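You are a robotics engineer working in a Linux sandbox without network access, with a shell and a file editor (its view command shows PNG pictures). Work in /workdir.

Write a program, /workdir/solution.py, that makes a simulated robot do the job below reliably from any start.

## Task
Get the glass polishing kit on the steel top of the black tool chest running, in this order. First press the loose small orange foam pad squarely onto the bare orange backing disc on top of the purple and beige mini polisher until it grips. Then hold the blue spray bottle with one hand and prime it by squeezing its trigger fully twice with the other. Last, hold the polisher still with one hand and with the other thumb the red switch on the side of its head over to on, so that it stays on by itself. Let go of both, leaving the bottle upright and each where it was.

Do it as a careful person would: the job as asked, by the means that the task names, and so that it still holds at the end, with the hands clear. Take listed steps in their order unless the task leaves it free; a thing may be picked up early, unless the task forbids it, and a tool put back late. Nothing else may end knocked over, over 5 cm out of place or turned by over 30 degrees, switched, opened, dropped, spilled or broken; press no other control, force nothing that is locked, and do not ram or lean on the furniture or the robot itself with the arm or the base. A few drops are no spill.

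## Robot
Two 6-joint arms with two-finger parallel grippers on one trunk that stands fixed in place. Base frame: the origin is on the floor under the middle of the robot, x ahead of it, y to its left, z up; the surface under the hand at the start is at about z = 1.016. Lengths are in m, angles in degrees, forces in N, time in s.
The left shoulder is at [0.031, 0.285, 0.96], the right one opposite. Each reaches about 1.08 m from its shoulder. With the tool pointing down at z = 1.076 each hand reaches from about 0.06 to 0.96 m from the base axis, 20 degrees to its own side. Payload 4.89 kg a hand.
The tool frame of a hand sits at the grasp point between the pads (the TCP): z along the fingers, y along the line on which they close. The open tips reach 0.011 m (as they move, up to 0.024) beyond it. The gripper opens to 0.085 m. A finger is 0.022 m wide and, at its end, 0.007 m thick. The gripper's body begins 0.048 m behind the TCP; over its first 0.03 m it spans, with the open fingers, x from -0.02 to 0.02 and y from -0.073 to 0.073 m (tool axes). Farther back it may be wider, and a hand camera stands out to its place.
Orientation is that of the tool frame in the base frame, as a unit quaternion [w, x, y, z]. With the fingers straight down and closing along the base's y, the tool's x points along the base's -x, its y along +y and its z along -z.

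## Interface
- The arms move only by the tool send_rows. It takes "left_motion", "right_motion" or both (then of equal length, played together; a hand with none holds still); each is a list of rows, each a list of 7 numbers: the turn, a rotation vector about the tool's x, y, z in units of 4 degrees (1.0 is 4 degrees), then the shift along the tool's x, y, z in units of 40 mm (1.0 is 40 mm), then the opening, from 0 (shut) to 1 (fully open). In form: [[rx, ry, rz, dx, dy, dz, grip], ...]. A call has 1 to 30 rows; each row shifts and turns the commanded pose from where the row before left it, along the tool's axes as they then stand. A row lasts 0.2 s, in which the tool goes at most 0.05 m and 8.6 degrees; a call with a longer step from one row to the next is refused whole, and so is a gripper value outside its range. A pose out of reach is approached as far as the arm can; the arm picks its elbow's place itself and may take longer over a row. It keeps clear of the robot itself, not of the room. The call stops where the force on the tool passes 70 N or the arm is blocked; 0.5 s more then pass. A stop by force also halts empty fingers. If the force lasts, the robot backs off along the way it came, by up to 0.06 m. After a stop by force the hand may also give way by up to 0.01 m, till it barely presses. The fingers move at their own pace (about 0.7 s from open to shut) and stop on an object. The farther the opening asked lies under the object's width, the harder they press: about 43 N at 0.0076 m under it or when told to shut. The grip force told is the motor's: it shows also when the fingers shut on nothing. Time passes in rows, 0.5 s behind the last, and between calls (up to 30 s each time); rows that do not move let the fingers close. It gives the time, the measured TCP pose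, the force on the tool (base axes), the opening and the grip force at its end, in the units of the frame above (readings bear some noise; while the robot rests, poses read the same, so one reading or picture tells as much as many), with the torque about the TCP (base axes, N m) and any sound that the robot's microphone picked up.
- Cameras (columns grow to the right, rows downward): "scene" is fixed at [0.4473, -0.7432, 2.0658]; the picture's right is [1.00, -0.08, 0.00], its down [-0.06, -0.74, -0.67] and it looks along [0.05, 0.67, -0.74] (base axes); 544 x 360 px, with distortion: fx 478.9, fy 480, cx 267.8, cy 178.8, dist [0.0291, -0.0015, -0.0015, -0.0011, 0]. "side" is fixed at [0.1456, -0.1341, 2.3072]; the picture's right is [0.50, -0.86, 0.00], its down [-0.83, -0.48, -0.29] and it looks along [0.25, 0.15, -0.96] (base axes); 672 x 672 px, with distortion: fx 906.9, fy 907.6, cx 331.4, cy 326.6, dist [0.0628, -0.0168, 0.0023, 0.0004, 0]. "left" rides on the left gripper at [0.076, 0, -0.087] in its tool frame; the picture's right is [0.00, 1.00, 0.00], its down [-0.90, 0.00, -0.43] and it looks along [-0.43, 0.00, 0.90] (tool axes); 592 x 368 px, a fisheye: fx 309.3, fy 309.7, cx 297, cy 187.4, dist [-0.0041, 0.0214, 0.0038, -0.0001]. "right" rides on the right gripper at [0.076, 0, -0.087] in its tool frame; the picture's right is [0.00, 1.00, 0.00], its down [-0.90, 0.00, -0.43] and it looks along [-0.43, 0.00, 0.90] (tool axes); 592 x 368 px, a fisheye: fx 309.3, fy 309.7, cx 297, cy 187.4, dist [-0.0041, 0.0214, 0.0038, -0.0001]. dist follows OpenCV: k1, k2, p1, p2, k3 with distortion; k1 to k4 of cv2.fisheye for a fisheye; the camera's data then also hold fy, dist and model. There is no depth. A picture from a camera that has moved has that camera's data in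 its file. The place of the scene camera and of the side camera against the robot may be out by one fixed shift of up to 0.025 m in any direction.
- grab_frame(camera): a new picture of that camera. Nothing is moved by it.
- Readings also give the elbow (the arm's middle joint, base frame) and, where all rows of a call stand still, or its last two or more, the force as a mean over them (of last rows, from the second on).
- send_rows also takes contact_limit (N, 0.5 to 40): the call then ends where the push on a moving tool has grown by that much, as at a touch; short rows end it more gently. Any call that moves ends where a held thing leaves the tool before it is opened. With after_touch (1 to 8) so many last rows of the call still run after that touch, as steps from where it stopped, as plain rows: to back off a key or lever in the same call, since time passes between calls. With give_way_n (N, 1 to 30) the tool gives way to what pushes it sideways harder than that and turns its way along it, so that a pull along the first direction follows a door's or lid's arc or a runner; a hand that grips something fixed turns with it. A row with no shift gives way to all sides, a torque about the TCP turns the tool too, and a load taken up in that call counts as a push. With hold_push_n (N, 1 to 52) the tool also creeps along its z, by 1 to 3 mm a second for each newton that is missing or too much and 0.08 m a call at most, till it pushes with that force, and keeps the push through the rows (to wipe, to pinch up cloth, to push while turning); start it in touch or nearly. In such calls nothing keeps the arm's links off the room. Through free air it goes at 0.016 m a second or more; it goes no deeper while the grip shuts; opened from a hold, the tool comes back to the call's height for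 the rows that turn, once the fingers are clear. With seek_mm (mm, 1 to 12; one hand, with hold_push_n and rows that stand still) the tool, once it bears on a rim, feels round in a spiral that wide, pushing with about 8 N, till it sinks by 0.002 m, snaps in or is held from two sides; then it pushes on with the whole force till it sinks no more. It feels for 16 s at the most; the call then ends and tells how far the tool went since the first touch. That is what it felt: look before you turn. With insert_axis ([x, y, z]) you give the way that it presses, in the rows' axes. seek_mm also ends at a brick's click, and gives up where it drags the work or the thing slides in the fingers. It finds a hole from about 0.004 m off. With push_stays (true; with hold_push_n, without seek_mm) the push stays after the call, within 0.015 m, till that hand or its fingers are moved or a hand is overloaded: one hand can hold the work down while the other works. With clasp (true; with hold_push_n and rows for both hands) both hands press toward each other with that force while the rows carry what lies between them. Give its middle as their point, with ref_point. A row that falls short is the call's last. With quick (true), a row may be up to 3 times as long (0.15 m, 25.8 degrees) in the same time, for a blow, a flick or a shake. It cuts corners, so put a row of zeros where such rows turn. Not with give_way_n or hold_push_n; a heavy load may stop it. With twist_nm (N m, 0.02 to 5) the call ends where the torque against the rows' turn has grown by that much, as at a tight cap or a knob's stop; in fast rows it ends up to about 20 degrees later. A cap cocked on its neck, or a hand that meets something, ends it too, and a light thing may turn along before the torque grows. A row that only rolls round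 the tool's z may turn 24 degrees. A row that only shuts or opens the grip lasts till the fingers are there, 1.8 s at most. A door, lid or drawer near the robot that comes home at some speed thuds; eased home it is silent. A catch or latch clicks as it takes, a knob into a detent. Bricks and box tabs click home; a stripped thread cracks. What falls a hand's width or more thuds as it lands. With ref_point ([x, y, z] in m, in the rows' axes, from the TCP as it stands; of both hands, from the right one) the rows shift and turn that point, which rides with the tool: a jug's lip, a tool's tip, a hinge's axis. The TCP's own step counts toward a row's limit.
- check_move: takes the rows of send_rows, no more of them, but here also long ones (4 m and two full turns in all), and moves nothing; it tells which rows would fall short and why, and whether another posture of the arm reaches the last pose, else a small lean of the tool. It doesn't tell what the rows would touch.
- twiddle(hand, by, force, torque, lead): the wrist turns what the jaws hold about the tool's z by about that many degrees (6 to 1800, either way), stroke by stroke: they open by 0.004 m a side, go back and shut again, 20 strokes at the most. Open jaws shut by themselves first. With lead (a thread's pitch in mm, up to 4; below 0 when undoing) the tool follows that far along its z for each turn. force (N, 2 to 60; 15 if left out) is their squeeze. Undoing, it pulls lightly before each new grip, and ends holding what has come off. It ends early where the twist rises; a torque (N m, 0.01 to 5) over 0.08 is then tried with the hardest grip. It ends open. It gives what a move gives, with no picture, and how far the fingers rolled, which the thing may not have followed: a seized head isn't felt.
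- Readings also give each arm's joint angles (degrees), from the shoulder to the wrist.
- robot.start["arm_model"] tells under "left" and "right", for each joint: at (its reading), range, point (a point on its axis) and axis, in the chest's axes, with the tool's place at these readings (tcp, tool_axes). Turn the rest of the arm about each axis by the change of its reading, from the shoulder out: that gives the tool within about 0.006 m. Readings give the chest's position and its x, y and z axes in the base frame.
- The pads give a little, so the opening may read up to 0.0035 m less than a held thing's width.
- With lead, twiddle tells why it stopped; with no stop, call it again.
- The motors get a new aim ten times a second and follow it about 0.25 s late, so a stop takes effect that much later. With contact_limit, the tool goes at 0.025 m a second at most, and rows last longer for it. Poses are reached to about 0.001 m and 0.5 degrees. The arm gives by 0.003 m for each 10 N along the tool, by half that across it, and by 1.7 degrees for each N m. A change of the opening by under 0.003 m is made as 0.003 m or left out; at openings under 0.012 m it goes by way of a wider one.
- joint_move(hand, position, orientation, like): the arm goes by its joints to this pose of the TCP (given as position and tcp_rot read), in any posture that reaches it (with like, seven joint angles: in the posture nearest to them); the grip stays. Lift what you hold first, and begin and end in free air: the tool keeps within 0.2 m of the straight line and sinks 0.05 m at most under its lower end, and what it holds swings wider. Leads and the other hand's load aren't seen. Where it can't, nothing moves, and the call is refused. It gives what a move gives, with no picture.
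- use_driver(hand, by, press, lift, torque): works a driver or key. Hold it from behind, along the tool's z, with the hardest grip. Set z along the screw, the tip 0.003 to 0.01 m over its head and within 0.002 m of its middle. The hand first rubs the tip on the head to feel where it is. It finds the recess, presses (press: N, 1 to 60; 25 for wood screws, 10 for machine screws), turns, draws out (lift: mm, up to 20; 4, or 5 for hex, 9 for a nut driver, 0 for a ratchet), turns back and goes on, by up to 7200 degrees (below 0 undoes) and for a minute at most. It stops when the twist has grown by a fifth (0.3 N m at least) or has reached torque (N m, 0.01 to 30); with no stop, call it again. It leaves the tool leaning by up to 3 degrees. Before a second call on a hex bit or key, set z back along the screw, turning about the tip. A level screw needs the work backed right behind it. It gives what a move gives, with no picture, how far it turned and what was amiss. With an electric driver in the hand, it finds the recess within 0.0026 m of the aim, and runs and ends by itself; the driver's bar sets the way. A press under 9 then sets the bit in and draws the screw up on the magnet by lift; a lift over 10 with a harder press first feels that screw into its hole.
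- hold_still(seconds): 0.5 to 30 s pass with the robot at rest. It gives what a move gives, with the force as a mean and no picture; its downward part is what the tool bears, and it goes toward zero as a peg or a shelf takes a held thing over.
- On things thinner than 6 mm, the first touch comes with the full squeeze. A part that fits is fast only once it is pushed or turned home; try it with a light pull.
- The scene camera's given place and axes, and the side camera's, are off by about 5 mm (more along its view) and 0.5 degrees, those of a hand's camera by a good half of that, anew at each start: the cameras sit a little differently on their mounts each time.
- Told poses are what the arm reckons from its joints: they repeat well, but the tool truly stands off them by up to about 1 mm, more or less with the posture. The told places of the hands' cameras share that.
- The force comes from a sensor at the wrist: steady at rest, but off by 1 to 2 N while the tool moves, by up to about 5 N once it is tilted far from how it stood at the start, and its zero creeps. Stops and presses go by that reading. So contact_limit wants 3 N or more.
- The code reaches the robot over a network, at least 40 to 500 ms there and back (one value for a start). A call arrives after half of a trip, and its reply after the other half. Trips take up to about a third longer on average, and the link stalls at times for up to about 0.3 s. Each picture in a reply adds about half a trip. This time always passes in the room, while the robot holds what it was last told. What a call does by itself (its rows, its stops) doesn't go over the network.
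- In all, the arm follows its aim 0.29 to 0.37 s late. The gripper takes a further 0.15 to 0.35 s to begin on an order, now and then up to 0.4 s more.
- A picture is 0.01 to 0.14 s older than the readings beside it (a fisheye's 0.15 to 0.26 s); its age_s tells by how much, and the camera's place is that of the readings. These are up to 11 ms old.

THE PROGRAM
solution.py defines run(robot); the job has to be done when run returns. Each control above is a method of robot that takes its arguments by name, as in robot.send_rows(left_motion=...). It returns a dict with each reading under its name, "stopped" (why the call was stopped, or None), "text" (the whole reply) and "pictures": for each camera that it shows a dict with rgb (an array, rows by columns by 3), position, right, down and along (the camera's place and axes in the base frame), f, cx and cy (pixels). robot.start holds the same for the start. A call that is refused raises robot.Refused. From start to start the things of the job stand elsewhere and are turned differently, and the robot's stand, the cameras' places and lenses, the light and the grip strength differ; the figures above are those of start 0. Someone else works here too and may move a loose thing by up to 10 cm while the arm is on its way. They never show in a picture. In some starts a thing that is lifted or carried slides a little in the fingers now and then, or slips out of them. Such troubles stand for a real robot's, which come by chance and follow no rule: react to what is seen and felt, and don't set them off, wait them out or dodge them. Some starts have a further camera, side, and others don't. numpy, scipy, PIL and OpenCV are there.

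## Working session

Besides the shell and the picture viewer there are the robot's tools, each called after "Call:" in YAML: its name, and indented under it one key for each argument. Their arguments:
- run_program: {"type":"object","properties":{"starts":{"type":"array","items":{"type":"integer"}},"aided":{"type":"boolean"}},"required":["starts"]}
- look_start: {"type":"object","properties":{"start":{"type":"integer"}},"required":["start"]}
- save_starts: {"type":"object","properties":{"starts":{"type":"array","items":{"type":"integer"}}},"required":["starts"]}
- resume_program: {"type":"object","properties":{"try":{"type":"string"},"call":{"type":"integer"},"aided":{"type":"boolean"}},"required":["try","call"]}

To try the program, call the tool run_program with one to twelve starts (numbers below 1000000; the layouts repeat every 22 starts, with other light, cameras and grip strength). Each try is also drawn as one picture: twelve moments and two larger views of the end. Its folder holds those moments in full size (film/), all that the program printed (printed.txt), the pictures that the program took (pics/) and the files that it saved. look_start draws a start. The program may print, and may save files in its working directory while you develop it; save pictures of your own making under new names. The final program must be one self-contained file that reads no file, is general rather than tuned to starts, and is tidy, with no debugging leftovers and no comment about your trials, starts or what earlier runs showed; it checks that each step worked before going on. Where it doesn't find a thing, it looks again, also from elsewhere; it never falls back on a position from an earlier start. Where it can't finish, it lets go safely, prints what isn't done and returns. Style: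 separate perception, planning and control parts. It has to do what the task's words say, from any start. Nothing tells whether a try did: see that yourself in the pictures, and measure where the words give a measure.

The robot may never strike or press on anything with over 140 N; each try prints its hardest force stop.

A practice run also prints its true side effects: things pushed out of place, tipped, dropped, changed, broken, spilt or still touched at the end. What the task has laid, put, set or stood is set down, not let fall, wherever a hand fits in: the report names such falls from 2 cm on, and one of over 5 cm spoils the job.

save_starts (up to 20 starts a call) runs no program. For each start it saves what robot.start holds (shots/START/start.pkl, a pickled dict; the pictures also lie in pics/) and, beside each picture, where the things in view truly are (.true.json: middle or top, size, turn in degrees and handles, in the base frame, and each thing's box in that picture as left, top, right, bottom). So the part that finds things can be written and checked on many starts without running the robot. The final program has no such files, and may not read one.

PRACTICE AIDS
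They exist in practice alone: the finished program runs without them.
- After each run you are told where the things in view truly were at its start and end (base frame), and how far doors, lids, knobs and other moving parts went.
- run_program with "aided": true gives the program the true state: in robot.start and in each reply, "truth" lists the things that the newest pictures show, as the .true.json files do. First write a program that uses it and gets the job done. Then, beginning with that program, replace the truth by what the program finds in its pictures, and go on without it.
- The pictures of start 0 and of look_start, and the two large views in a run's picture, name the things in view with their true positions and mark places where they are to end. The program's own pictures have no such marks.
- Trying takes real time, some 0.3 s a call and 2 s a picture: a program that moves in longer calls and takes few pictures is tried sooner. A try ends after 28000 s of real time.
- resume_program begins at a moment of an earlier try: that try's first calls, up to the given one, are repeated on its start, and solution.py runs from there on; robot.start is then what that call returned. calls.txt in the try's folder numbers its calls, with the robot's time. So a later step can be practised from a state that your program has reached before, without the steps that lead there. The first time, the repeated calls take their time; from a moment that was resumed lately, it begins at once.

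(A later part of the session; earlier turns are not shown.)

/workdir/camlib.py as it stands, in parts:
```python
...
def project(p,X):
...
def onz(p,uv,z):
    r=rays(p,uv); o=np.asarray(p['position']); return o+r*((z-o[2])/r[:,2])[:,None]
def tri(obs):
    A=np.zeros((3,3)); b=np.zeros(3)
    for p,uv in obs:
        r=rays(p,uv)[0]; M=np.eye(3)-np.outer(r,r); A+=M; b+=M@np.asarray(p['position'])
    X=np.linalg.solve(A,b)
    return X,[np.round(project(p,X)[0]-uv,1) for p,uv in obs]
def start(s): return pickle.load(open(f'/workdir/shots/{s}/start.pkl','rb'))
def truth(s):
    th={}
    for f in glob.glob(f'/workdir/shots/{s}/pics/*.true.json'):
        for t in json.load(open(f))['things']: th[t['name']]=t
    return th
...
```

View /workdir/v/a.jpg

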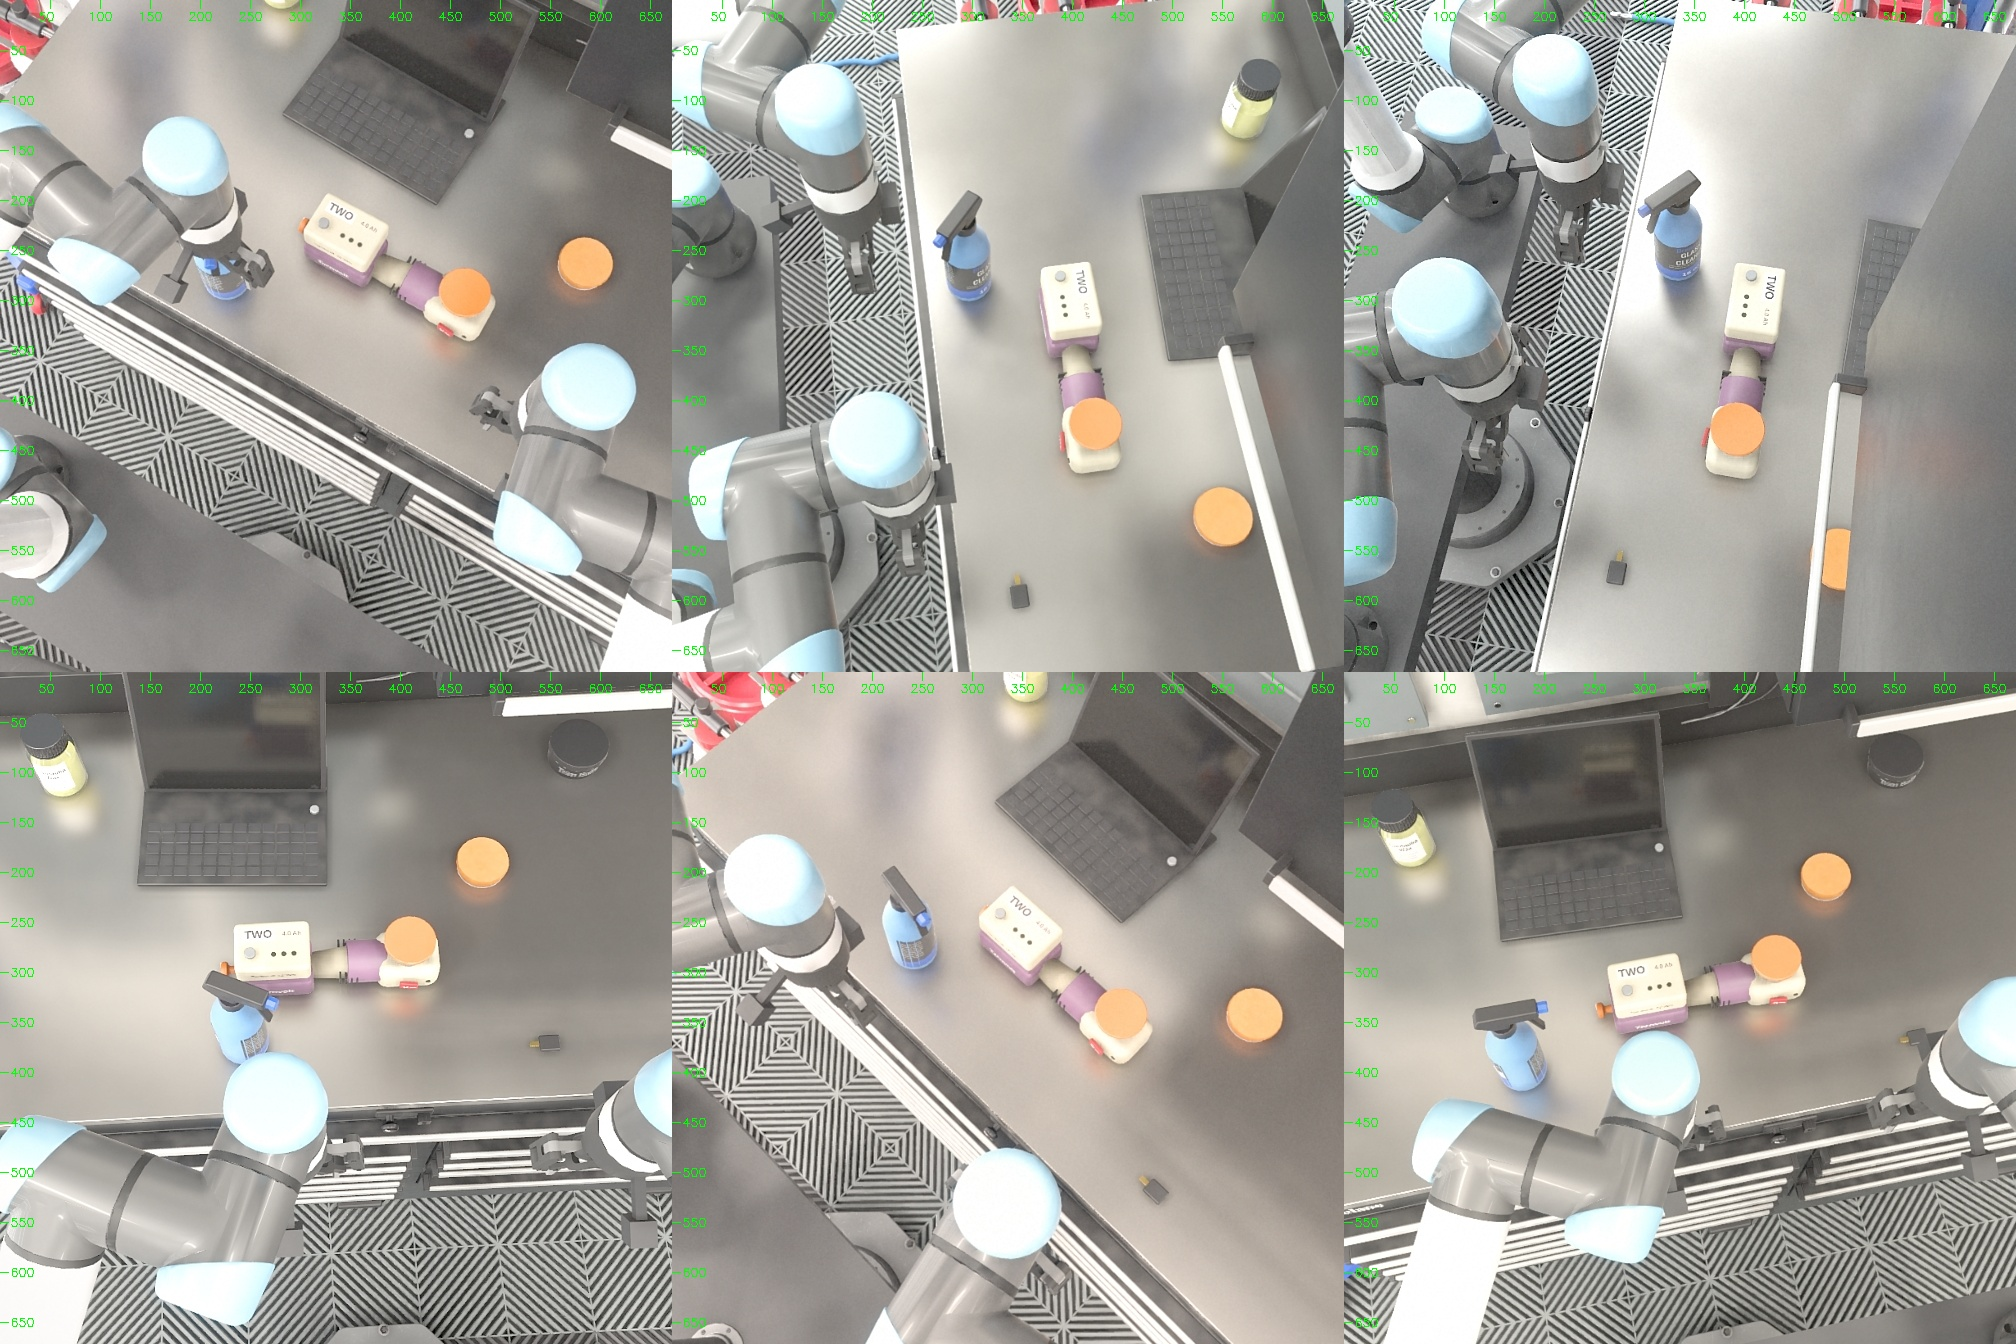

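```bash
cd /workdir; python3 - <<'E'
from camlib import *
def rel(s,cam):
    p=dict(start(s)['pictures'][cam]); c=np.array(truth(s)['mini polisher backing plate']['centre']); c[2]=0
    p['position']=p['position']-c; return p
obs=[(rel(0,'side'),np.array([614,133.])),(rel(3,'side'),np.array([1225-672,348.])),(rel(5,'side'),np.array([1836-1344,384.])),(rel(6,'side'),np.array([503,708-672.])),(rel(8,'side'),np.array([1273-672,879-672.])),(rel(7,'side'),np.array([1858-1344,727-672.]))]
print('bar end',tri(obs))
obs=[(rel(0,'side'),np.array([567,86.])),(rel(3,'side'),np.array([1239-672,281.])),(rel(5,'side'),np.array([1868-1344,330.])),(rel(8,'side'),np.array([1240-672,830-672.]))]
print('cab corner',tri(obs))
# offset of the fixed cameras
for s in range(0,22,2):
  for cam in ['scene','side']:
    p=start(s)['pictures'][cam]; im=p['rgb'].astype(int)
    c=np.array(truth(s)['mini polisher backing plate']['centre']); c[2]=1.116
    uv=project(p,c)[0]
    m=((im[...,0]-im[...,2]>90)&(im[...,0]-im[...,1]>50)&(im[...,1]-im[...,2]>15)).astype(np.uint8)
    n,l,st,ce=cv2.connectedComponentsWithStats(m)
    k=min([i for i in range(1,n) if st[i,4]>150],key=lambda i:np.linalg.norm(ce[i]-uv))
    print(s,cam,np.round(onz(p,ce[k],1.116)[0]-c,4),end=' ')
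  print()
for uv in [(137,885-672),(326,885-672)]: print('laptop',onz(rel(6,'side'),np.array(uv),1.03))
for uv in [(30,1122-672),(570,1095-672)]: print('edge',onz(rel(6,'side'),np.array(uv),1.016))
E
```

```text
bar end (array([ 0.06746864, -0.06941941,  1.49759263]), [array([-13.1,  -1.1]), array([3.1, 4.1]), array([ 7. , -7.8]), array([-9.1,  5.9]), array([6.8, 4. ]), array([15.8, -4.1])])
cab corner (array([ 0.08553818, -0.01381406,  1.5086421 ]), [array([-6.1,  1.2]), array([-3. ,  9.8]), array([  3. , -11.8]), array([ 9.9, -0. ])])
0 scene [-0.0063 -0.0136  0.    ] 0 side [-0.005  -0.0162  0.    ] 
2 scene [0.0046 0.0049 0.    ] 2 side [0.0068 0.0079 0.    ] 
4 scene [-0.0057  0.0089  0.    ] 4 side [0.0013 0.0147 0.    ] 
6 scene [-0.0149 -0.0032  0.    ] 6 side [-0.0056 -0.0091  0.    ] 
8 scene [-0.0081 -0.0078  0.    ] 8 side [-0.0116  0.0028  0.    ] 
10 scene [ 0.0045 -0.0085  0.    ] 10 side [ 0.0038 -0.0055  0.    ] 
12 scene [-0.0253  0.032   0.    ] 12 side [-0.0128 -0.0037  0.    ] 
14 scene [-0.0143 -0.0192  0.    ] 14 side [-0.0108 -0.0068  0.    ] 
16 scene [0.0043 0.0199 0.    ] 16 side [-0.0097  0.0105  0.    ] 
18 scene [-0.0162 -0.0055  0.    ] 18 side [-0.0145  0.0036  0.    ] 
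20 scene [0.0053 0.0152 0.    ] 20 side [0.001  0.0091 0.    ] 
laptop [[0.14727188 0.38555977 1.03      ]]
laptop [[0.13152195 0.09956889 1.03      ]]
edge [[-0.20614137  0.52760134  1.016     ]]
edge [[-0.21051145 -0.22397855  1.016     ]]
```

```bash
cd /workdir; cat > kin.py <<'E'
import numpy as np
from scipy.spatial.transform import Rotation as Rot
def aim(az,dip,roll=0.):
    """tool z points along azimuth az, dip below horizontal; roll 0: camera below / toward robot"""
    return (Rot.from_euler('ZY',[az,90+dip],degrees=True)*Rot.from_euler('Z',roll,degrees=True)).as_matrix()
class Arm:
    def __init__(s,m,chest):
        s.at=np.array(m['at']); s.pt=np.array(m['point'])+chest; s.ax=np.array(m['axis']); s.rng=np.array(m['range'])
        s.tcp=np.array(m['tcp'])+chest; s.R=np.array(m['tool_axes']).T; s.idx=[0,1,3,4,5,6]
    def fk(s,q):
        R=np.eye(3); t=np.zeros(3); P=[];A=[]
        for i in s.idx:
            p=R@s.pt[i]+t; a=R@s.ax[i]; a/=np.linalg.norm(a); P.append(p);A.append(a)
            D=Rot.from_rotvec(a*np.radians(q[i]-s.at[i])).as_matrix()
            R=D@R; t=D@(t-p)+p
        return R@s.tcp+t,R@s.R,np.array(P),np.array(A)
    def ik(s,q,p,R):
        q=q.copy()
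        for _ in range(30):
            p0,R0,P,A=s.fk(q); e=np.r_[p-p0,0.3*Rot.from_matrix(R@R0.T).as_rotvec()]
            if np.linalg.norm(e)<2e-4: break
            J=np.r_[np.cross(A,p0-P).T,0.3*A.T]
            d=J.T@np.linalg.solve(J@J.T+1e-5*np.eye(6),e); d*=min(1,0.2/np.abs(d).max())
            q[s.idx]+=np.degrees(d)
        return q,np.linalg.norm(e)
    def track(s,q,p,R):
        p0,R0,_,_=s.fk(q); rv=Rot.from_matrix(R0.T@R).as_rotvec(); n=int(max(np.linalg.norm(p-p0)/.03,np.linalg.norm(rv)/.12))+1
        Q=[];err=0
        for k in range(1,n+1):
            q,e=s.ik(q,p0+(p-p0)*k/n,R0@Rot.from_rotvec(rv*k/n).as_matrix()); Q.append(q); err=max(err,e)
        return Q,err
E
python3 - <<'E'
from camlib import *; from kin import *
np.set_printoptions(precision=3,suppress=True,linewidth=150)
d=start(0); print(aim(0,90))
for h,poses in [('right',[((0.58,-0.07,1.2),aim(0,90)),((0.5,-0.08,1.1),aim(10,45,0)),((0.5,-0.08,1.1),aim(10,40,90)),((0.5,-0.08,1.1),aim(10,40,-90)),((0.76,-0.2,1.03),aim(0,90)),((0.42,0.22,1.19),aim(35,20)),((0.42,0.22,1.19),aim(35,20,-90)),((0.73,0.31,1.19),aim(92,20)),((0.44,0.12,1.19),aim(107,20))]),('left',[((0.468,0.251,1.11),aim(-55,30)),((0.43,0.165,1.11),aim(17,30)),((0.43,0.165,1.11),aim(-20,30)),((0.735,0.36,1.11),aim(0,30)),((0.6,0.02,1.05),aim(-90,90))])]:
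    a=Arm(d['arm_model'][h],np.array(d['chest position']))
    for p,R in poses:
        Q,e=a.track(a.at,np.array(p),R); _,_,P,A=a.fk(Q[-1]); print(h,p,Q[-1].round(0),round(e,4),P[2:].round(2).tolist())
E
```

```text
[[-1.  0.  0.]
 [ 0.  1.  0.]
 [-0.  0. -1.]]
right (0.58, -0.07, 1.2) [22. 17.  0. 61. 79. 90. 22.] 0.0 [[0.18, -0.37, 1.37], [0.53, -0.22, 1.44], [0.49, -0.11, 1.44], [0.58, -0.07, 1.34]]
right (0.5, -0.08, 1.1) [ 30.  -4.   0. 122. 161. 104.  14.] 0.0 [[0.03, -0.43, 1.38], [0.33, -0.26, 1.2], [0.27, -0.15, 1.2], [0.4, -0.1, 1.2]]
right (0.5, -0.08, 1.1) [ 31.  -3.   0. 124. 169. 106. 104.] 0.0 [[0.04, -0.43, 1.38], [0.32, -0.26, 1.18], [0.26, -0.15, 1.18], [0.39, -0.1, 1.19]]
right (0.5, -0.08, 1.1) [ 31.  -3.   0. 124. 169. 106. -76.] 0.0 [[0.04, -0.43, 1.38], [0.32, -0.26, 1.18], [0.26, -0.15, 1.18], [0.39, -0.1, 1.19]]
right (0.76, -0.2, 1.03) [ 7. 33.  0. 63. 96. 90.  7.] 0.0 [[0.29, -0.39, 1.32], [0.68, -0.34, 1.27], [0.66, -0.21, 1.27], [0.76, -0.2, 1.17]]
right (0.42, 0.22, 1.19) [ 57.  19.   0.  99. 186. 110.   8.] 0.0 [[0.13, -0.3, 1.36], [0.32, -0.01, 1.18], [0.21, 0.06, 1.18], [0.31, 0.14, 1.24]]
right (0.42, 0.22, 1.19) [ 57.  19.   0.  99. 186. 110. -82.] 0.0 [[0.13, -0.3, 1.36], [0.32, -0.01, 1.18], [0.21, 0.06, 1.18], [0.31, 0.14, 1.24]]
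right (0.73, 0.31, 1.19) [ 27.  63.   0.  20. 133.  32. -36.] 0.0001 [[0.39, -0.24, 1.15], [0.74, -0.06, 1.2], [0.68, 0.05, 1.2], [0.73, 0.18, 1.24]]
right (0.44, 0.12, 1.19) [ 22.   9.   0. 100. 122.  21. -76.] 0.0 [[0.12, -0.39, 1.38], [0.46, -0.25, 1.25], [0.42, -0.13, 1.25], [0.48, -0.01, 1.24]]
left (0.468, 0.251, 1.11) [-28. -31.   0. 138. 118.  31. -77.] 0.0 [[-0.13, 0.31, 1.32], [0.2, 0.49, 1.21], [0.26, 0.38, 1.21], [0.4, 0.35, 1.18]]
left (0.43, 0.165, 1.11) [ 40.  -9.   0. 133. 167. 137.  37.] 0.0 [[0.01, 0.46, 1.38], [0.26, 0.25, 1.16], [0.17, 0.15, 1.16], [0.31, 0.13, 1.18]]
left (0.43, 0.165, 1.11) [ 15. -24.   0. 145. 181.  85.  -3.] 0.0002 [[-0.11, 0.46, 1.35], [0.22, 0.37, 1.14], [0.18, 0.25, 1.14], [0.31, 0.21, 1.18]]
left (0.735, 0.36, 1.11) [ -9.  11.   0. 115. 186.  82.  -5.] 0.0 [[0.14, 0.43, 1.38], [0.46, 0.48, 1.14], [0.48, 0.35, 1.14], [0.61, 0.36, 1.18]]
left (0.6, 0.02, 1.05) [ 25.  24.   0.  75.  98.  90. -65.] 0.0 [[0.21, 0.34, 1.35], [0.56, 0.18, 1.29], [0.51, 0.06, 1.29], [0.6, 0.02, 1.19]]
```

```bash
cd /workdir; cat > exp_head.py <<'E'
import numpy as np, pickle, time
from scipy.spatial.transform import Rotation as Rot
np.set_printoptions(precision=4,suppress=True,linewidth=170)
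def aim(az,dip,roll=0.):
    return (Rot.from_euler('ZY',[az,90+dip],degrees=True)*Rot.from_euler('Z',roll,degrees=True)).as_matrix()
class X:
    def __init__(s,robot):
        s.r=robot; s.last=robot.start; s.g={h:min(1.,robot.start[h+'_width']/0.085) for h in('left','right')}; s.pics={}
    def pose(s,h):
        q=s.last[h+'_tcp_rot']; return np.array(s.last[h+'_position']),Rot.from_quat([*q[1:],q[0]]).as_matrix()
    def rows(s,h,p,R,g,step,n=None):
        p0,R0=s.pose(h); R=R0 if R is None else R; p=np.array(p,float); rv=Rot.from_matrix(R0.T@R).as_rotvec()
        n=n or int(max(np.linalg.norm(p-p0)/step,np.degrees(np.linalg.norm(rv))/8))+1
        out=[];Rk=R0
        for k in range(n):
            out.append([*(np.degrees(rv/n)/4),*(Rk.T@(p-p0)/n/.04),g]); Rk=Rk@Rot.from_rotvec(rv/n).as_matrix()
        return [[float(v) for v in r] for r in out]
    def move(s,h,p,R=None,g=None,step=.04,**kw):
        if g is not None: s.g[h]=g
        rows=s.rows(h,p,R,s.g[h],step)
        for i in range(0,len(rows),30):
            s.last=s.r.send_rows(**{h+'_motion':rows[i:i+30]},**kw)
            if s.last['stopped']: break
        s.rep(h,p,R); return s.last
    def rep(s,h,p=None,R=None):
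        p1,R1=s.pose(h); L=s.last
        print('t%.1f'%L['time_s'],h,p1,'err',None if p is None else p1-p,None if R is None else round(np.degrees(Rot.from_matrix(R.T@R1).magnitude()),2),'F',L[h+'_force'],'T',L[h+'_torque'],'w',L[h+'_width'],L[h+'_finger_force'],'stop',L['stopped'],'pics',list(L.get('pictures',{})),{k:v for k,v in L.items() if 'sound' in k})
    def grip(s,h,g):
        s.g[h]=g; s.last=s.r.send_rows(**{h+'_motion':[[0,0,0,0,0,0,g]]}); s.rep(h); return s.last
    def look(s,cam,name):
        o=s.r.grab_frame(camera=cam); p=dict(o['pictures'][cam]); p['state']={k:v for k,v in s.last.items() if k not in('pictures','arm_model')}; p['truth']=o.get('truth'); s.pics[name]=p
        pickle.dump(s.pics,open('pics.pkl','wb')); return o
    def true(s,name,o=None):
        T=(o or s.last)['truth']
        T=T['things'] if isinstance(T,dict) and 'things' in T else T
        for t in T:
            if t['name']==name: return t
E
cat exp_head.py - > solution.py <<'E'
def run(robot):
    x=X(robot)
    print(type(robot.start['truth']), str(robot.start['truth'])[:600])
    print([m for m in dir(robot) if not m.startswith('_')])
    o=x.move('left',(0.36,0.33,1.33),aim(0,90)); print(o['text']); print(list(o))
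    x.move('right',(0.56,-0.07,1.19),aim(0,90)); o=x.look('right','disc_a'); print(o['text']); print(list(o))
    x.move('right',(0.60,-0.07,1.15),aim(0,90)); x.look('right','disc_b')
    x.move('right',(0.60,-0.07,1.15),aim(90,90)); x.look('right','disc_c')
    x.move('right',(0.52,-0.09,1.15),aim(0,75)); x.look('right','sw_a')
    x.move('right',(0.52,-0.078,1.08),aim(0,55)); x.look('right','sw_b')
    x.move('right',(0.50,-0.078,1.12),aim(10,40,90),g=0.); x.look('right','sw_c')
    x.move('right',(0.52,-0.083,1.075),aim(10,40,90)); x.look('right','sw_d'); x.look('scene','sw_d_scene'); x.look('side','sw_d_side')
    x.move('right',(0.50,-0.10,1.22),aim(10,45,0),g=1.); x.look('right','cab_a')
    x.move('right',(0.50,-0.20,1.30),aim(0,10,0)); x.look('right','cab_b')
    x.move('right',(0.50,-0.05,1.30),aim(0,10,0)); x.look('right','cab_c')
    x.move('right',(0.40,0.05,1.24),aim(60,35,0)); x.look('right','bot_a')
    x.move('right',(0.36,0.175,1.22),aim(35,35,0)); x.look('right','bot_b')
    x.move('right',(0.40,-0.1,1.28),aim(35,60,0))
    x.move('left',(0.36,0.40,1.28),aim(-55,35))
    x.move('left',(0.41,0.333,1.22),aim(-55,30)); x.look('left','bot_c')
    x.move('left',(0.42,0.32,1.16),aim(-55,30)); x.look('left','bot_d')
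    x.move('left',(0.36,0.40,1.30),aim(-55,35))
    x.move('left',(0.36,0.25,1.33),aim(-90,45))
    x.move('right',(0.45,0.0,1.25),aim(0,90)); x.look('left','hand_a')
    x.move('right',(0.45,0.0,1.25),aim(90,90)); x.look('left','hand_b')
    x.move('right',(0.45,0.0,1.25),aim(90,90),g=0.); x.grip('right',0.); x.look('left','hand_c')
    print(robot.check_move(right_motion=[[0,0,0,10,0,0,1]]))
E
```

```text
(no output)
```

Call:
run_program:
  starts: [0]
  aided: true

```text
start 0: the program ran to its end; ended at 56 s after 43 calls; force stops 0; side effects: none; picture: runs/003_start0/film.png
truly, at the start (base frame, m): mini polisher backing plate middle [0.6, -0.07, 1.108], turned to 0.0 degrees (shut 0.0, open 360.0); glass cleaner spray bottle middle [0.468, 0.251, 1.128], turned 35.0 degrees; spray trigger middle [0.44, 0.231, 1.192], turned to -0.0 degrees (shut 0.0, open 18.0); mini polisher middle [0.6, 0.03, 1.058], turned -90.0 degrees; mini polisher switch middle [0.559, -0.07, 1.046], turned to -7.0 degrees (shut -7.0, open 7.0); pack charge button middle [0.588, 0.151, 1.12], slid to -0.0 (shut 0.0, open 0.003); chest key middle [0.47, -0.259, 1.02], turned -90.0 degrees; battery pack two middle [0.6, 0.121, 1.088], turned -90.0 degrees; mini polisher speed dial middle [0.6, 0.191, 1.038], turned to 0.0 degrees (shut 0.0, open 135.0); chest lock knob middle [0.379, -0.035, 0.947], turned to 0.0 degrees (shut 0.0, open 90.0); small cutting pad middle [0.76, -0.2, 1.027], turned -90.0 degrees
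truly, at the end (base frame, m): mini polisher backing plate middle [0.6, -0.07, 1.108], turned to 0.0 degrees (shut 0.0, open 360.0); glass cleaner spray bottle middle [0.468, 0.251, 1.128], turned 35.0 degrees; spray trigger middle [0.44, 0.231, 1.192], turned to -0.0 degrees (shut 0.0, open 18.0); mini polisher middle [0.6, 0.03, 1.058], turned -90.0 degrees; mini polisher switch middle [0.559, -0.07, 1.046], turned to -7.0 degrees (shut -7.0, open 7.0); pack charge button middle [0.588, 0.151, 1.12], slid to -0.0 (shut 0.0, open 0.003); battery pack two middle [0.6, 0.121, 1.088], turned -90.0 degrees; chest lock knob middle [0.379, -0.035, 0.947], turned to 0.0 degrees (shut 0.0, open 90.0); mini polisher speed dial middle [0.6, 0.191, 1.038], turned to 0.0 degrees (shut 0.0, open 135.0); chest key middle [0.47, -0.259, 1.02], turned -90.0 degrees; small cutting pad middle [0.76, -0.2, 1.027], turned -90.0 degrees
truly, parts that move: mini polisher backing plate turns from 0 (shut) to 360 (open) degrees: 0 at the start, 0 to 0 on the way, 0 at the end; spray trigger turns from 0 (shut) to 18 (open) degrees: -0 at the start, -0 to -0 on the way, -0 at the end; mini polisher switch turns from -7 (shut) to 7 (open) degrees: -7 at the start, -7 to -7 on the way, -7 at the end; pack charge button slides from 0 (shut) to 3 (open) mm: -0 at the start, -0 to -0 on the way, -0 at the end; mini polisher speed dial turns from 0 (shut) to 135 (open) degrees: 0 at the start, 0 to 0 on the way, 0 at the end; chest lock knob turns from 0 (shut) to 90 (open) degrees: 0 at the start, 0 to 0 on the way, 0 at the end; tablet power key slides from 0 (shut) to 3 (open) mm: -0 at the start, -0 to -0 on the way, -0 at the end; wide top chest drawer slides from 0 (shut) to 464 (open)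 mm: 0 at the start, 0 to 0 on the way, 0 at the end
ght [0.4503 0.0002 1.2502] err [0.0003 0.0002 0.0002] 0.23 F [-0.2, -0.2, 0.3] T [0.03, 0.0, -0.01] w 0.0852 0.0 stop None pics [] {}
t54.4 right [0.4503 0.0002 1.2502] err [0.0003 0.0002 0.0002] 0.36 F [-0.1, -0.5, 0.2] T [0.08, 0.0, -0.01] w 0.0 34.7 stop None pics [] {}
t55.5 right [0.4503 0.0003 1.2502] err None None F [0.2, -0.3, 0.1] T [0.05, 0.05, -0.02] w 0.0 34.3 stop None pics [] {}
{'stopped': None, 'text': 'every row is in reach', 'every row is in reach': '', 'truth': [{'name': 'mini polisher backing plate', 'centre': [0.6, -0.07, 1.108], 'moves': 'turns', 'axis': [0.0, 0.0, 1.0], 'pivot': [0.6, -0.07, 1.101], 'now': 0.0, 'shut_open': [0.0, 360.0]}, {'name': 'glass cleaner spray bottle', 'centre': [0.468, 0.251, 1.128], 'size': [0.085, 0.07, 0.224], 'yaw': 35.0, 'tilt': 0, 'foot_top_z': [1.016, 1.24]}, {'name': 'spray trigger', 'centre': [0.44, 0.231, 1.192], 'handles': [[0.437, 0.229, 1.182]], 'moves': 'turns', 'axis': [0.57, -0.82, 0.0], 'pivot': [0.446, 0.235, 1.216], 'now': -0.0, 'shut_open': [0.0, 18.0]}, {'name': 'mini polisher', 'centre': [0.6, 0.03, 1.058], 'size': [0.291, 0.076, 0.084], 'yaw': -90.0, 'tilt': 0, 'foot_top_z': [1.016, 1.1], 'handles': [[0.6, -0.008, 1.047]]}, {'name': 'mini polisher switch', 'centre': [0.559, -0.07, 1.046], 'handles': [[0.555, -0.078, 1.046]], 'moves': 'turns', 'axis': [0.0, 0.0, 1.0], 'pivot': [0.561, -0.07, 1.046], 'now': -7.0, 'shut_open': [-7.0, 7.0]}, {'name': 'pack charge button', 'centre': [0.588, 0.151, 1.12], 'handles': [[0.588, 0.151, 1.123]], 'moves': 'slides', 'axis': [0.0, 0.0, -1.0], 'now': -0.0, 'shut_open': [0.0, 0.003]}, {'name': 'battery pack two', 'centre': [0.6, 0.121, 1.088], 'size': [0.104, 0.074, 0.056], 'yaw': -90.0, 'tilt': 0, 'foot_top_z': [1.06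, 1.116]}, {'name': 'chest lock knob', 'centre': [0.379, -0.035, 0.947], 'handles': [[0.376, -0.035, 0.947]], 'moves': 'turns', 'axis': [1.0, 0.0, 0.0], 'pivot': [0.394, -0.035, 0.947], 'now': 0.0, 'shut_open': [0.0, 90.0]}, {'name': 'mini polisher speed dial', 'centre': [0.6, 0.191, 1.038], 'handles': [[0.6, 0.194, 1.038]], 'moves': 'turns', 'axis': [0.0, -1.0, 0.0], 'pivot': [0.6, 0.176, 1.038], 'now': 0.0, 'shut_open': [0.0, 135.0]}, {'name': 'chest key', 'centre': [0.47, -0.259, 1.02], 'size': [0.008, 0.024, 0.043], 'yaw': -90.0, 'tilt': 90, 'foot_top_z': [1.016, 1.024]}, {'name': 'small cutting pad', 'centre': [0.76, -0.2, 1.027], 'size': [0.077, 0.075, 0.023], 'yaw': -90.0, 'tilt': 0, 'foot_top_z': [1.016, 1.039]}], 'pictures': {}}
```

```bash
cd /workdir; ls runs/003_start0 runs/003_start0/pics runs/003_start0/film; cut -c1-260 runs/003_start0/printed.txt | head -80; head -8 runs/003_start0/calls.txt | cut -c1-200
```

```text
runs/003_start0:
calls.txt
film
film.png
pics
pics.pkl
printed.txt
solution.py

runs/003_start0/film:
00_0s.png
01_6s.png
02_13s.png
03_18s.png
04_20s.png
05_26s.png
06_26s.png
07_31s.png
08_39s.png
09_45s.png
10_52s.png
11_56s.png

runs/003_start0/pics:
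000_left.json
000_left.png
000_right.json
000_right.png
000_scene.json
000_scene.png
000_side.json
000_side.png
003_right.json
003_right.png
006_right.json
006_right.png
008_right.json
008_right.png
011_right.json
011_right.png
013_right.json
013_right.png
016_right.json
016_right.png
018_right.json
018_right.png
019_scene.json
019_scene.png
020_side.json
020_side.png
022_right.json
022_right.png
025_right.json
025_right.png
027_right.json
027_right.png
030_right.json
030_right.png
032_right.json
032_right.png
037_left.json
037_left.png
039_left.json
039_left.png
044_left.json
044_left.png
047_left.json
047_left.png
050_left.json
050_left.png
<class 'list'> [{'name': 'mini polisher backing plate', 'centre': [0.6, -0.07, 1.108], 'moves': 'turns', 'axis': [0.0, 0.0, 1.0], 'pivot': [0.6, -0.07, 1.101], 'now': 0.0, 'shut_open': [0.0, 360.0]}, {'name': 'glass cleaner spray bottle', 'centre': [0.468, 0.2
['Refused', 'start']
t1.8 left [0.3592 0.3297 1.3299] err [-0.0008 -0.0003 -0.0001] 0.32 F [-0.1, -0.4, 0.6] T [0.05, -0.01, 0.0] w 0.0852 0.0 stop None pics [] {}
time_s: 1.8
left_position: [0.3592, 0.3297, 1.3299]
left_tcp_rot: [0.002, 0.0, 1.0, -0.002]
left_force: [-0.1, -0.4, 0.6]
left_torque: [0.05, -0.01, 0.0]
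left_width: 0.0852
left_finger_force: 0.0
left_joint angles: [-8.7, -20.3, 0.0, 77.4, 57.2, 89.8, -8.8]
left_elbow: [-0.0849, 0.3909, 1.359]
right_position: [0.4187, -0.2218, 1.2557]
right_tcp_rot: [0.0, 0.0, 1.0, 0.0]
right_force: [-0.2, 0.0, 0.2]
right_torque: [0.0, -0.02, 0.01]
right_width: 0.0852
right_finger_force: 0.0
right_joint angles: [9.8, -11.6, 0.0, 83.5, 71.9, 90.0, 9.8]
right_elbow: [-0.0251, -0.4281, 1.3761]
left joints allow a turn about the tool's z of: [160.0, -180.0]
chest position: [0.0001, -0.0, 0.9601]
chest axes: [[1.0, 0.0, 0.0], [0.0, 1.0, 0.0], [0.0, 0.0, 1.0]]
['stopped', 'text', 'time_s', 'left_position', 'left_tcp_rot', 'left_force', 'left_torque', 'left_width', 'left_finger_force', 'left_joint angles', 'left_elbow', 'right_position', 'right_tcp_rot', 'right_force', 'right_torque', 'right_width', 'right_finger_for
t3.9 right [ 0.5606 -0.0696  1.1896] err [ 0.0006  0.0004 -0.0004] 0.16 F [-0.2, -0.2, -0.1] T [0.05, -0.05, -0.01] w 0.0852 0.1 stop None pics [] {}
taken
['stopped', 'text', 'taken', 'truth', 'pictures']
t5.5 right [ 0.5999 -0.07    1.1502] err [-0.0001  0.      0.0002] 0.11 F [-0.1, -0.2, 0.8] T [0.04, -0.02, 0.0] w 0.0852 0.0 stop None pics [] {}
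t9.2 right [ 0.5995 -0.0701  1.1501] err [-0.0005 -0.0001  0.0001] 0.26 F [-0.4, -0.1, 0.7] T [0.02, -0.05, -0.02] w 0.0852 0.1 stop None pics [] {}
t12.8 right [ 0.5202 -0.0902  1.1502] err [ 0.0002 -0.0002  0.0002] 0.24 F [1.7, 0.8, 0.6] T [-0.1, 0.27, -0.03] w 0.0852 0.1 stop None pics [] {}
t14.6 right [ 0.5204 -0.0779  1.0803] err [0.0004 0.0001 0.0003] 0.2 F [2.1, 1.4, 2.0] T [-0.15, 0.42, -0.11] w 0.0852 0.1 stop None pics [] {}
t18.1 right [ 0.5001 -0.0778  1.1189] err [ 0.0001  0.0002 -0.0011] 0.22 F [2.3, 0.7, 1.4] T [-0.05, 0.37, -0.03] w 0.0 31.3 stop None pics [] {}
t19.7 right [ 0.5194 -0.0834  1.0753] err [-0.0006 -0.0004  0.0003] 0.24 F [1.9, 0.6, 2.1] T [-0.07, 0.43, -0.01] w 0.0 31.8 stop None pics [] {}
t24.1 right [ 0.5003 -0.1002  1.2202] err [ 0.0003 -0.0002  0.0002] 0.3 F [2.3, 1.0, 1.6] T [-0.1, 0.4, -0.06] w 0.0852 0.0 stop None pics [] {}
t26.4 right [ 0.4989 -0.2003  1.3004] err [-0.0011 -0.0003  0.0004] 0.37 F [0.3, 0.4, 1.3] T [0.04, 0.19, -0.09] w 0.0852 0.0 stop None pics [] {}
t28.4 right [ 0.5    -0.0491  1.2992] err [ 0.      0.0009 -0.0008] 0.25 F [0.5, 0.2, 1.8] T [0.03, 0.29, -0.04] w 0.0852 0.1 stop None pics [] {}
t31.5 right [0.4    0.05   1.2401] err [0.     0.     0.0001] 0.33 F [0.7, -1.0, 2.3] T [-0.13, 0.21, 0.16] w 0.0852 0.0 stop None pics [] {}
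t33.5 right [0.3591 0.1743 1.2206] err [-0.0009 -0.0007  0.0006] 0.12 F [1.7, -0.2, 1.9] T [-0.11, 0.32, 0.15] w 0.0852 0.0 stop None pics [] {}
t36.4 right [ 0.4013 -0.1002  1.279 ] err [ 0.0013 -0.0002 -0.001 ] 0.72 F [2.0, 0.1, 1.7] T [-0.12, 0.36, 0.09] w 0.0852 0.1 stop None pics [] {}
t39.3 left [0.3606 0.4002 1.2809] err [0.0006 0.0002 0.0009] 0.39 F [0.1, -0.9, -1.0] T [0.02, -0.06, 0.06] w 0.0852 0.0 stop None pics [] {}
t40.8 left [0.409  0.333  1.2194] err [-0.001   0.     -0.0006] 0.65 F [-0.8, -0.8, -0.6] T [0.02, -0.09, 0.14] w 0.0852 0.1 stop None pics [] {}
t42.4 left [0.4203 0.3201 1.1602] err [0.0003 0.0001 0.0002] 0.5 F [-0.7, -1.1, -0.4] T [0.08, -0.08, 0.14] w 0.0852 0.0 stop None pics [] {}
t44.6 left [0.3604 0.3996 1.299 ] err [ 0.0004 -0.0004 -0.001 ] 0.34 F [-0.6, -1.0, -0.7] T [0.05, -0.1, 0.1] w 0.0852 0.1 stop None pics [] {}
t46.5 left [0.3593 0.2504 1.3316] err [-0.0007  0.0004  0.0016] 0.37 F [0.9, -1.1, -1.2] T [-0.02, 0.09, -0.12] w 0.0852 0.0 stop None pics [] {}
t48.6 right [0.4502 0.0001 1.249 ] err [ 0.0002  0.0001 -0.001 ] 0.36 F [-0.4, -0.8, 0.8] T [0.11, -0.07, 0.0] w 0.0852 0.0 stop None pics [] {}
t52.3 right [0.4503 0.0002 1.2502] err [0.0003 0.0002 0.0002] 0.23 F [-0.2, -0.2, 0.3] T [0.03, 0.0, -0.01] w 0.0852 0.0 stop None pics [] {}
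t54.4 right [0.4503 0.0002 1.2502] err [0.0003 0.0002 0.0002] 0.36 F [-0.1, -0.5, 0.2] T [0.08, 0.0, -0.01] w 0.0 34.7 stop None pics [] {}
t55.5 right [0.4503 0.0003 1.2502] err None None F [0.2, -0.3, 0.1] T [0.05, 0.05, -0.02] w 0.0 34.3 stop None pics [] {}
{'stopped': None, 'text': 'every row is in reach', 'every row is in reach': '', 'truth': [{'name': 'mini polisher backing plate', 'centre': [0.6, -0.07, 1.108], 'moves': 'turns', 'axis': [0.0, 0.0, 1.0], 'pivot': [0.6, -0.07, 1.101], 'now': 0.0, 'shut_open': [
1 1.8 s send_rows
2 3.9 s send_rows
3 4.1 s grab_frame
4 5.5 s send_rows
5 5.8 s grab_frame
6 9.2 s send_rows
7 9.4 s grab_frame
8 12.8 s send_rows
```

View /workdir/runs/003_start0/film.png

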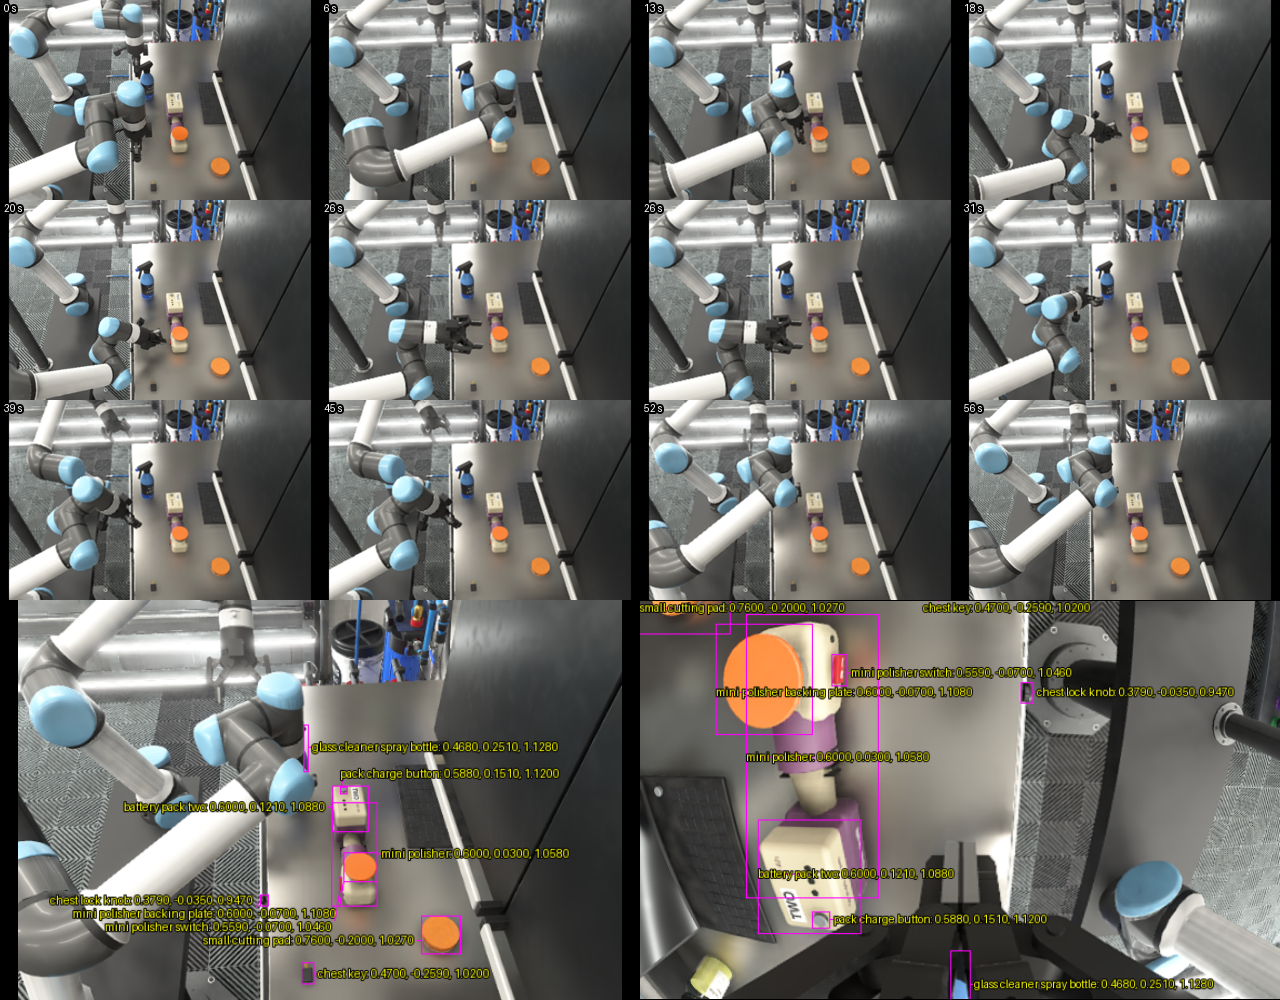

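```bash
cd /workdir; cat > sheet.py <<'E'
import sys,pickle,cv2,numpy as np
def sheet(P,names,out,cols=3,sc=1.0,gamma=1.0):
    ims=[]
    for n in names:
        im=P[n]['rgb'][:,:,::-1].copy()
        if gamma!=1: im=(255*(im/255.)**gamma).astype(np.uint8)
        k=min(592/im.shape[1],368/im.shape[0])*sc
        im=cv2.resize(im,None,fx=k,fy=k,interpolation=cv2.INTER_CUBIC)
        c=np.zeros((int(368*sc)+1,int(592*sc)+1,3),np.uint8); c[:im.shape[0],:im.shape[1]]=im
        cv2.putText(c,n,(5,20),0,0.6,(0,255,0),2); ims.append(c)
    while len(ims)%cols: ims.append(np.zeros_like(ims[0]))
    cv2.imwrite(out,np.vstack([np.hstack(ims[i:i+cols]) for i in range(0,len(ims),cols)]))
if __name__=='__main__':
    P=pickle.load(open(sys.argv[1]+'/pics.pkl','rb')); names=sys.argv[2].split(',') if len(sys.argv)>2 and sys.argv[2] else list(P)
    sheet(P,names,'v/a.jpg',int(sys.argv[3]) if len(sys.argv)>3 else 3,float(sys.argv[4]) if len(sys.argv)>4 else 1,float(sys.argv[5]) if len(sys.argv)>5 else 1)
E
python3 sheet.py runs/003_start0 disc_a,disc_b,disc_c,sw_a,sw_b,sw_d,cab_b,bot_a,bot_b,bot_c,bot_d,hand_a,hand_b,hand_c,sw_d_scene
```

```text
(no output)
```

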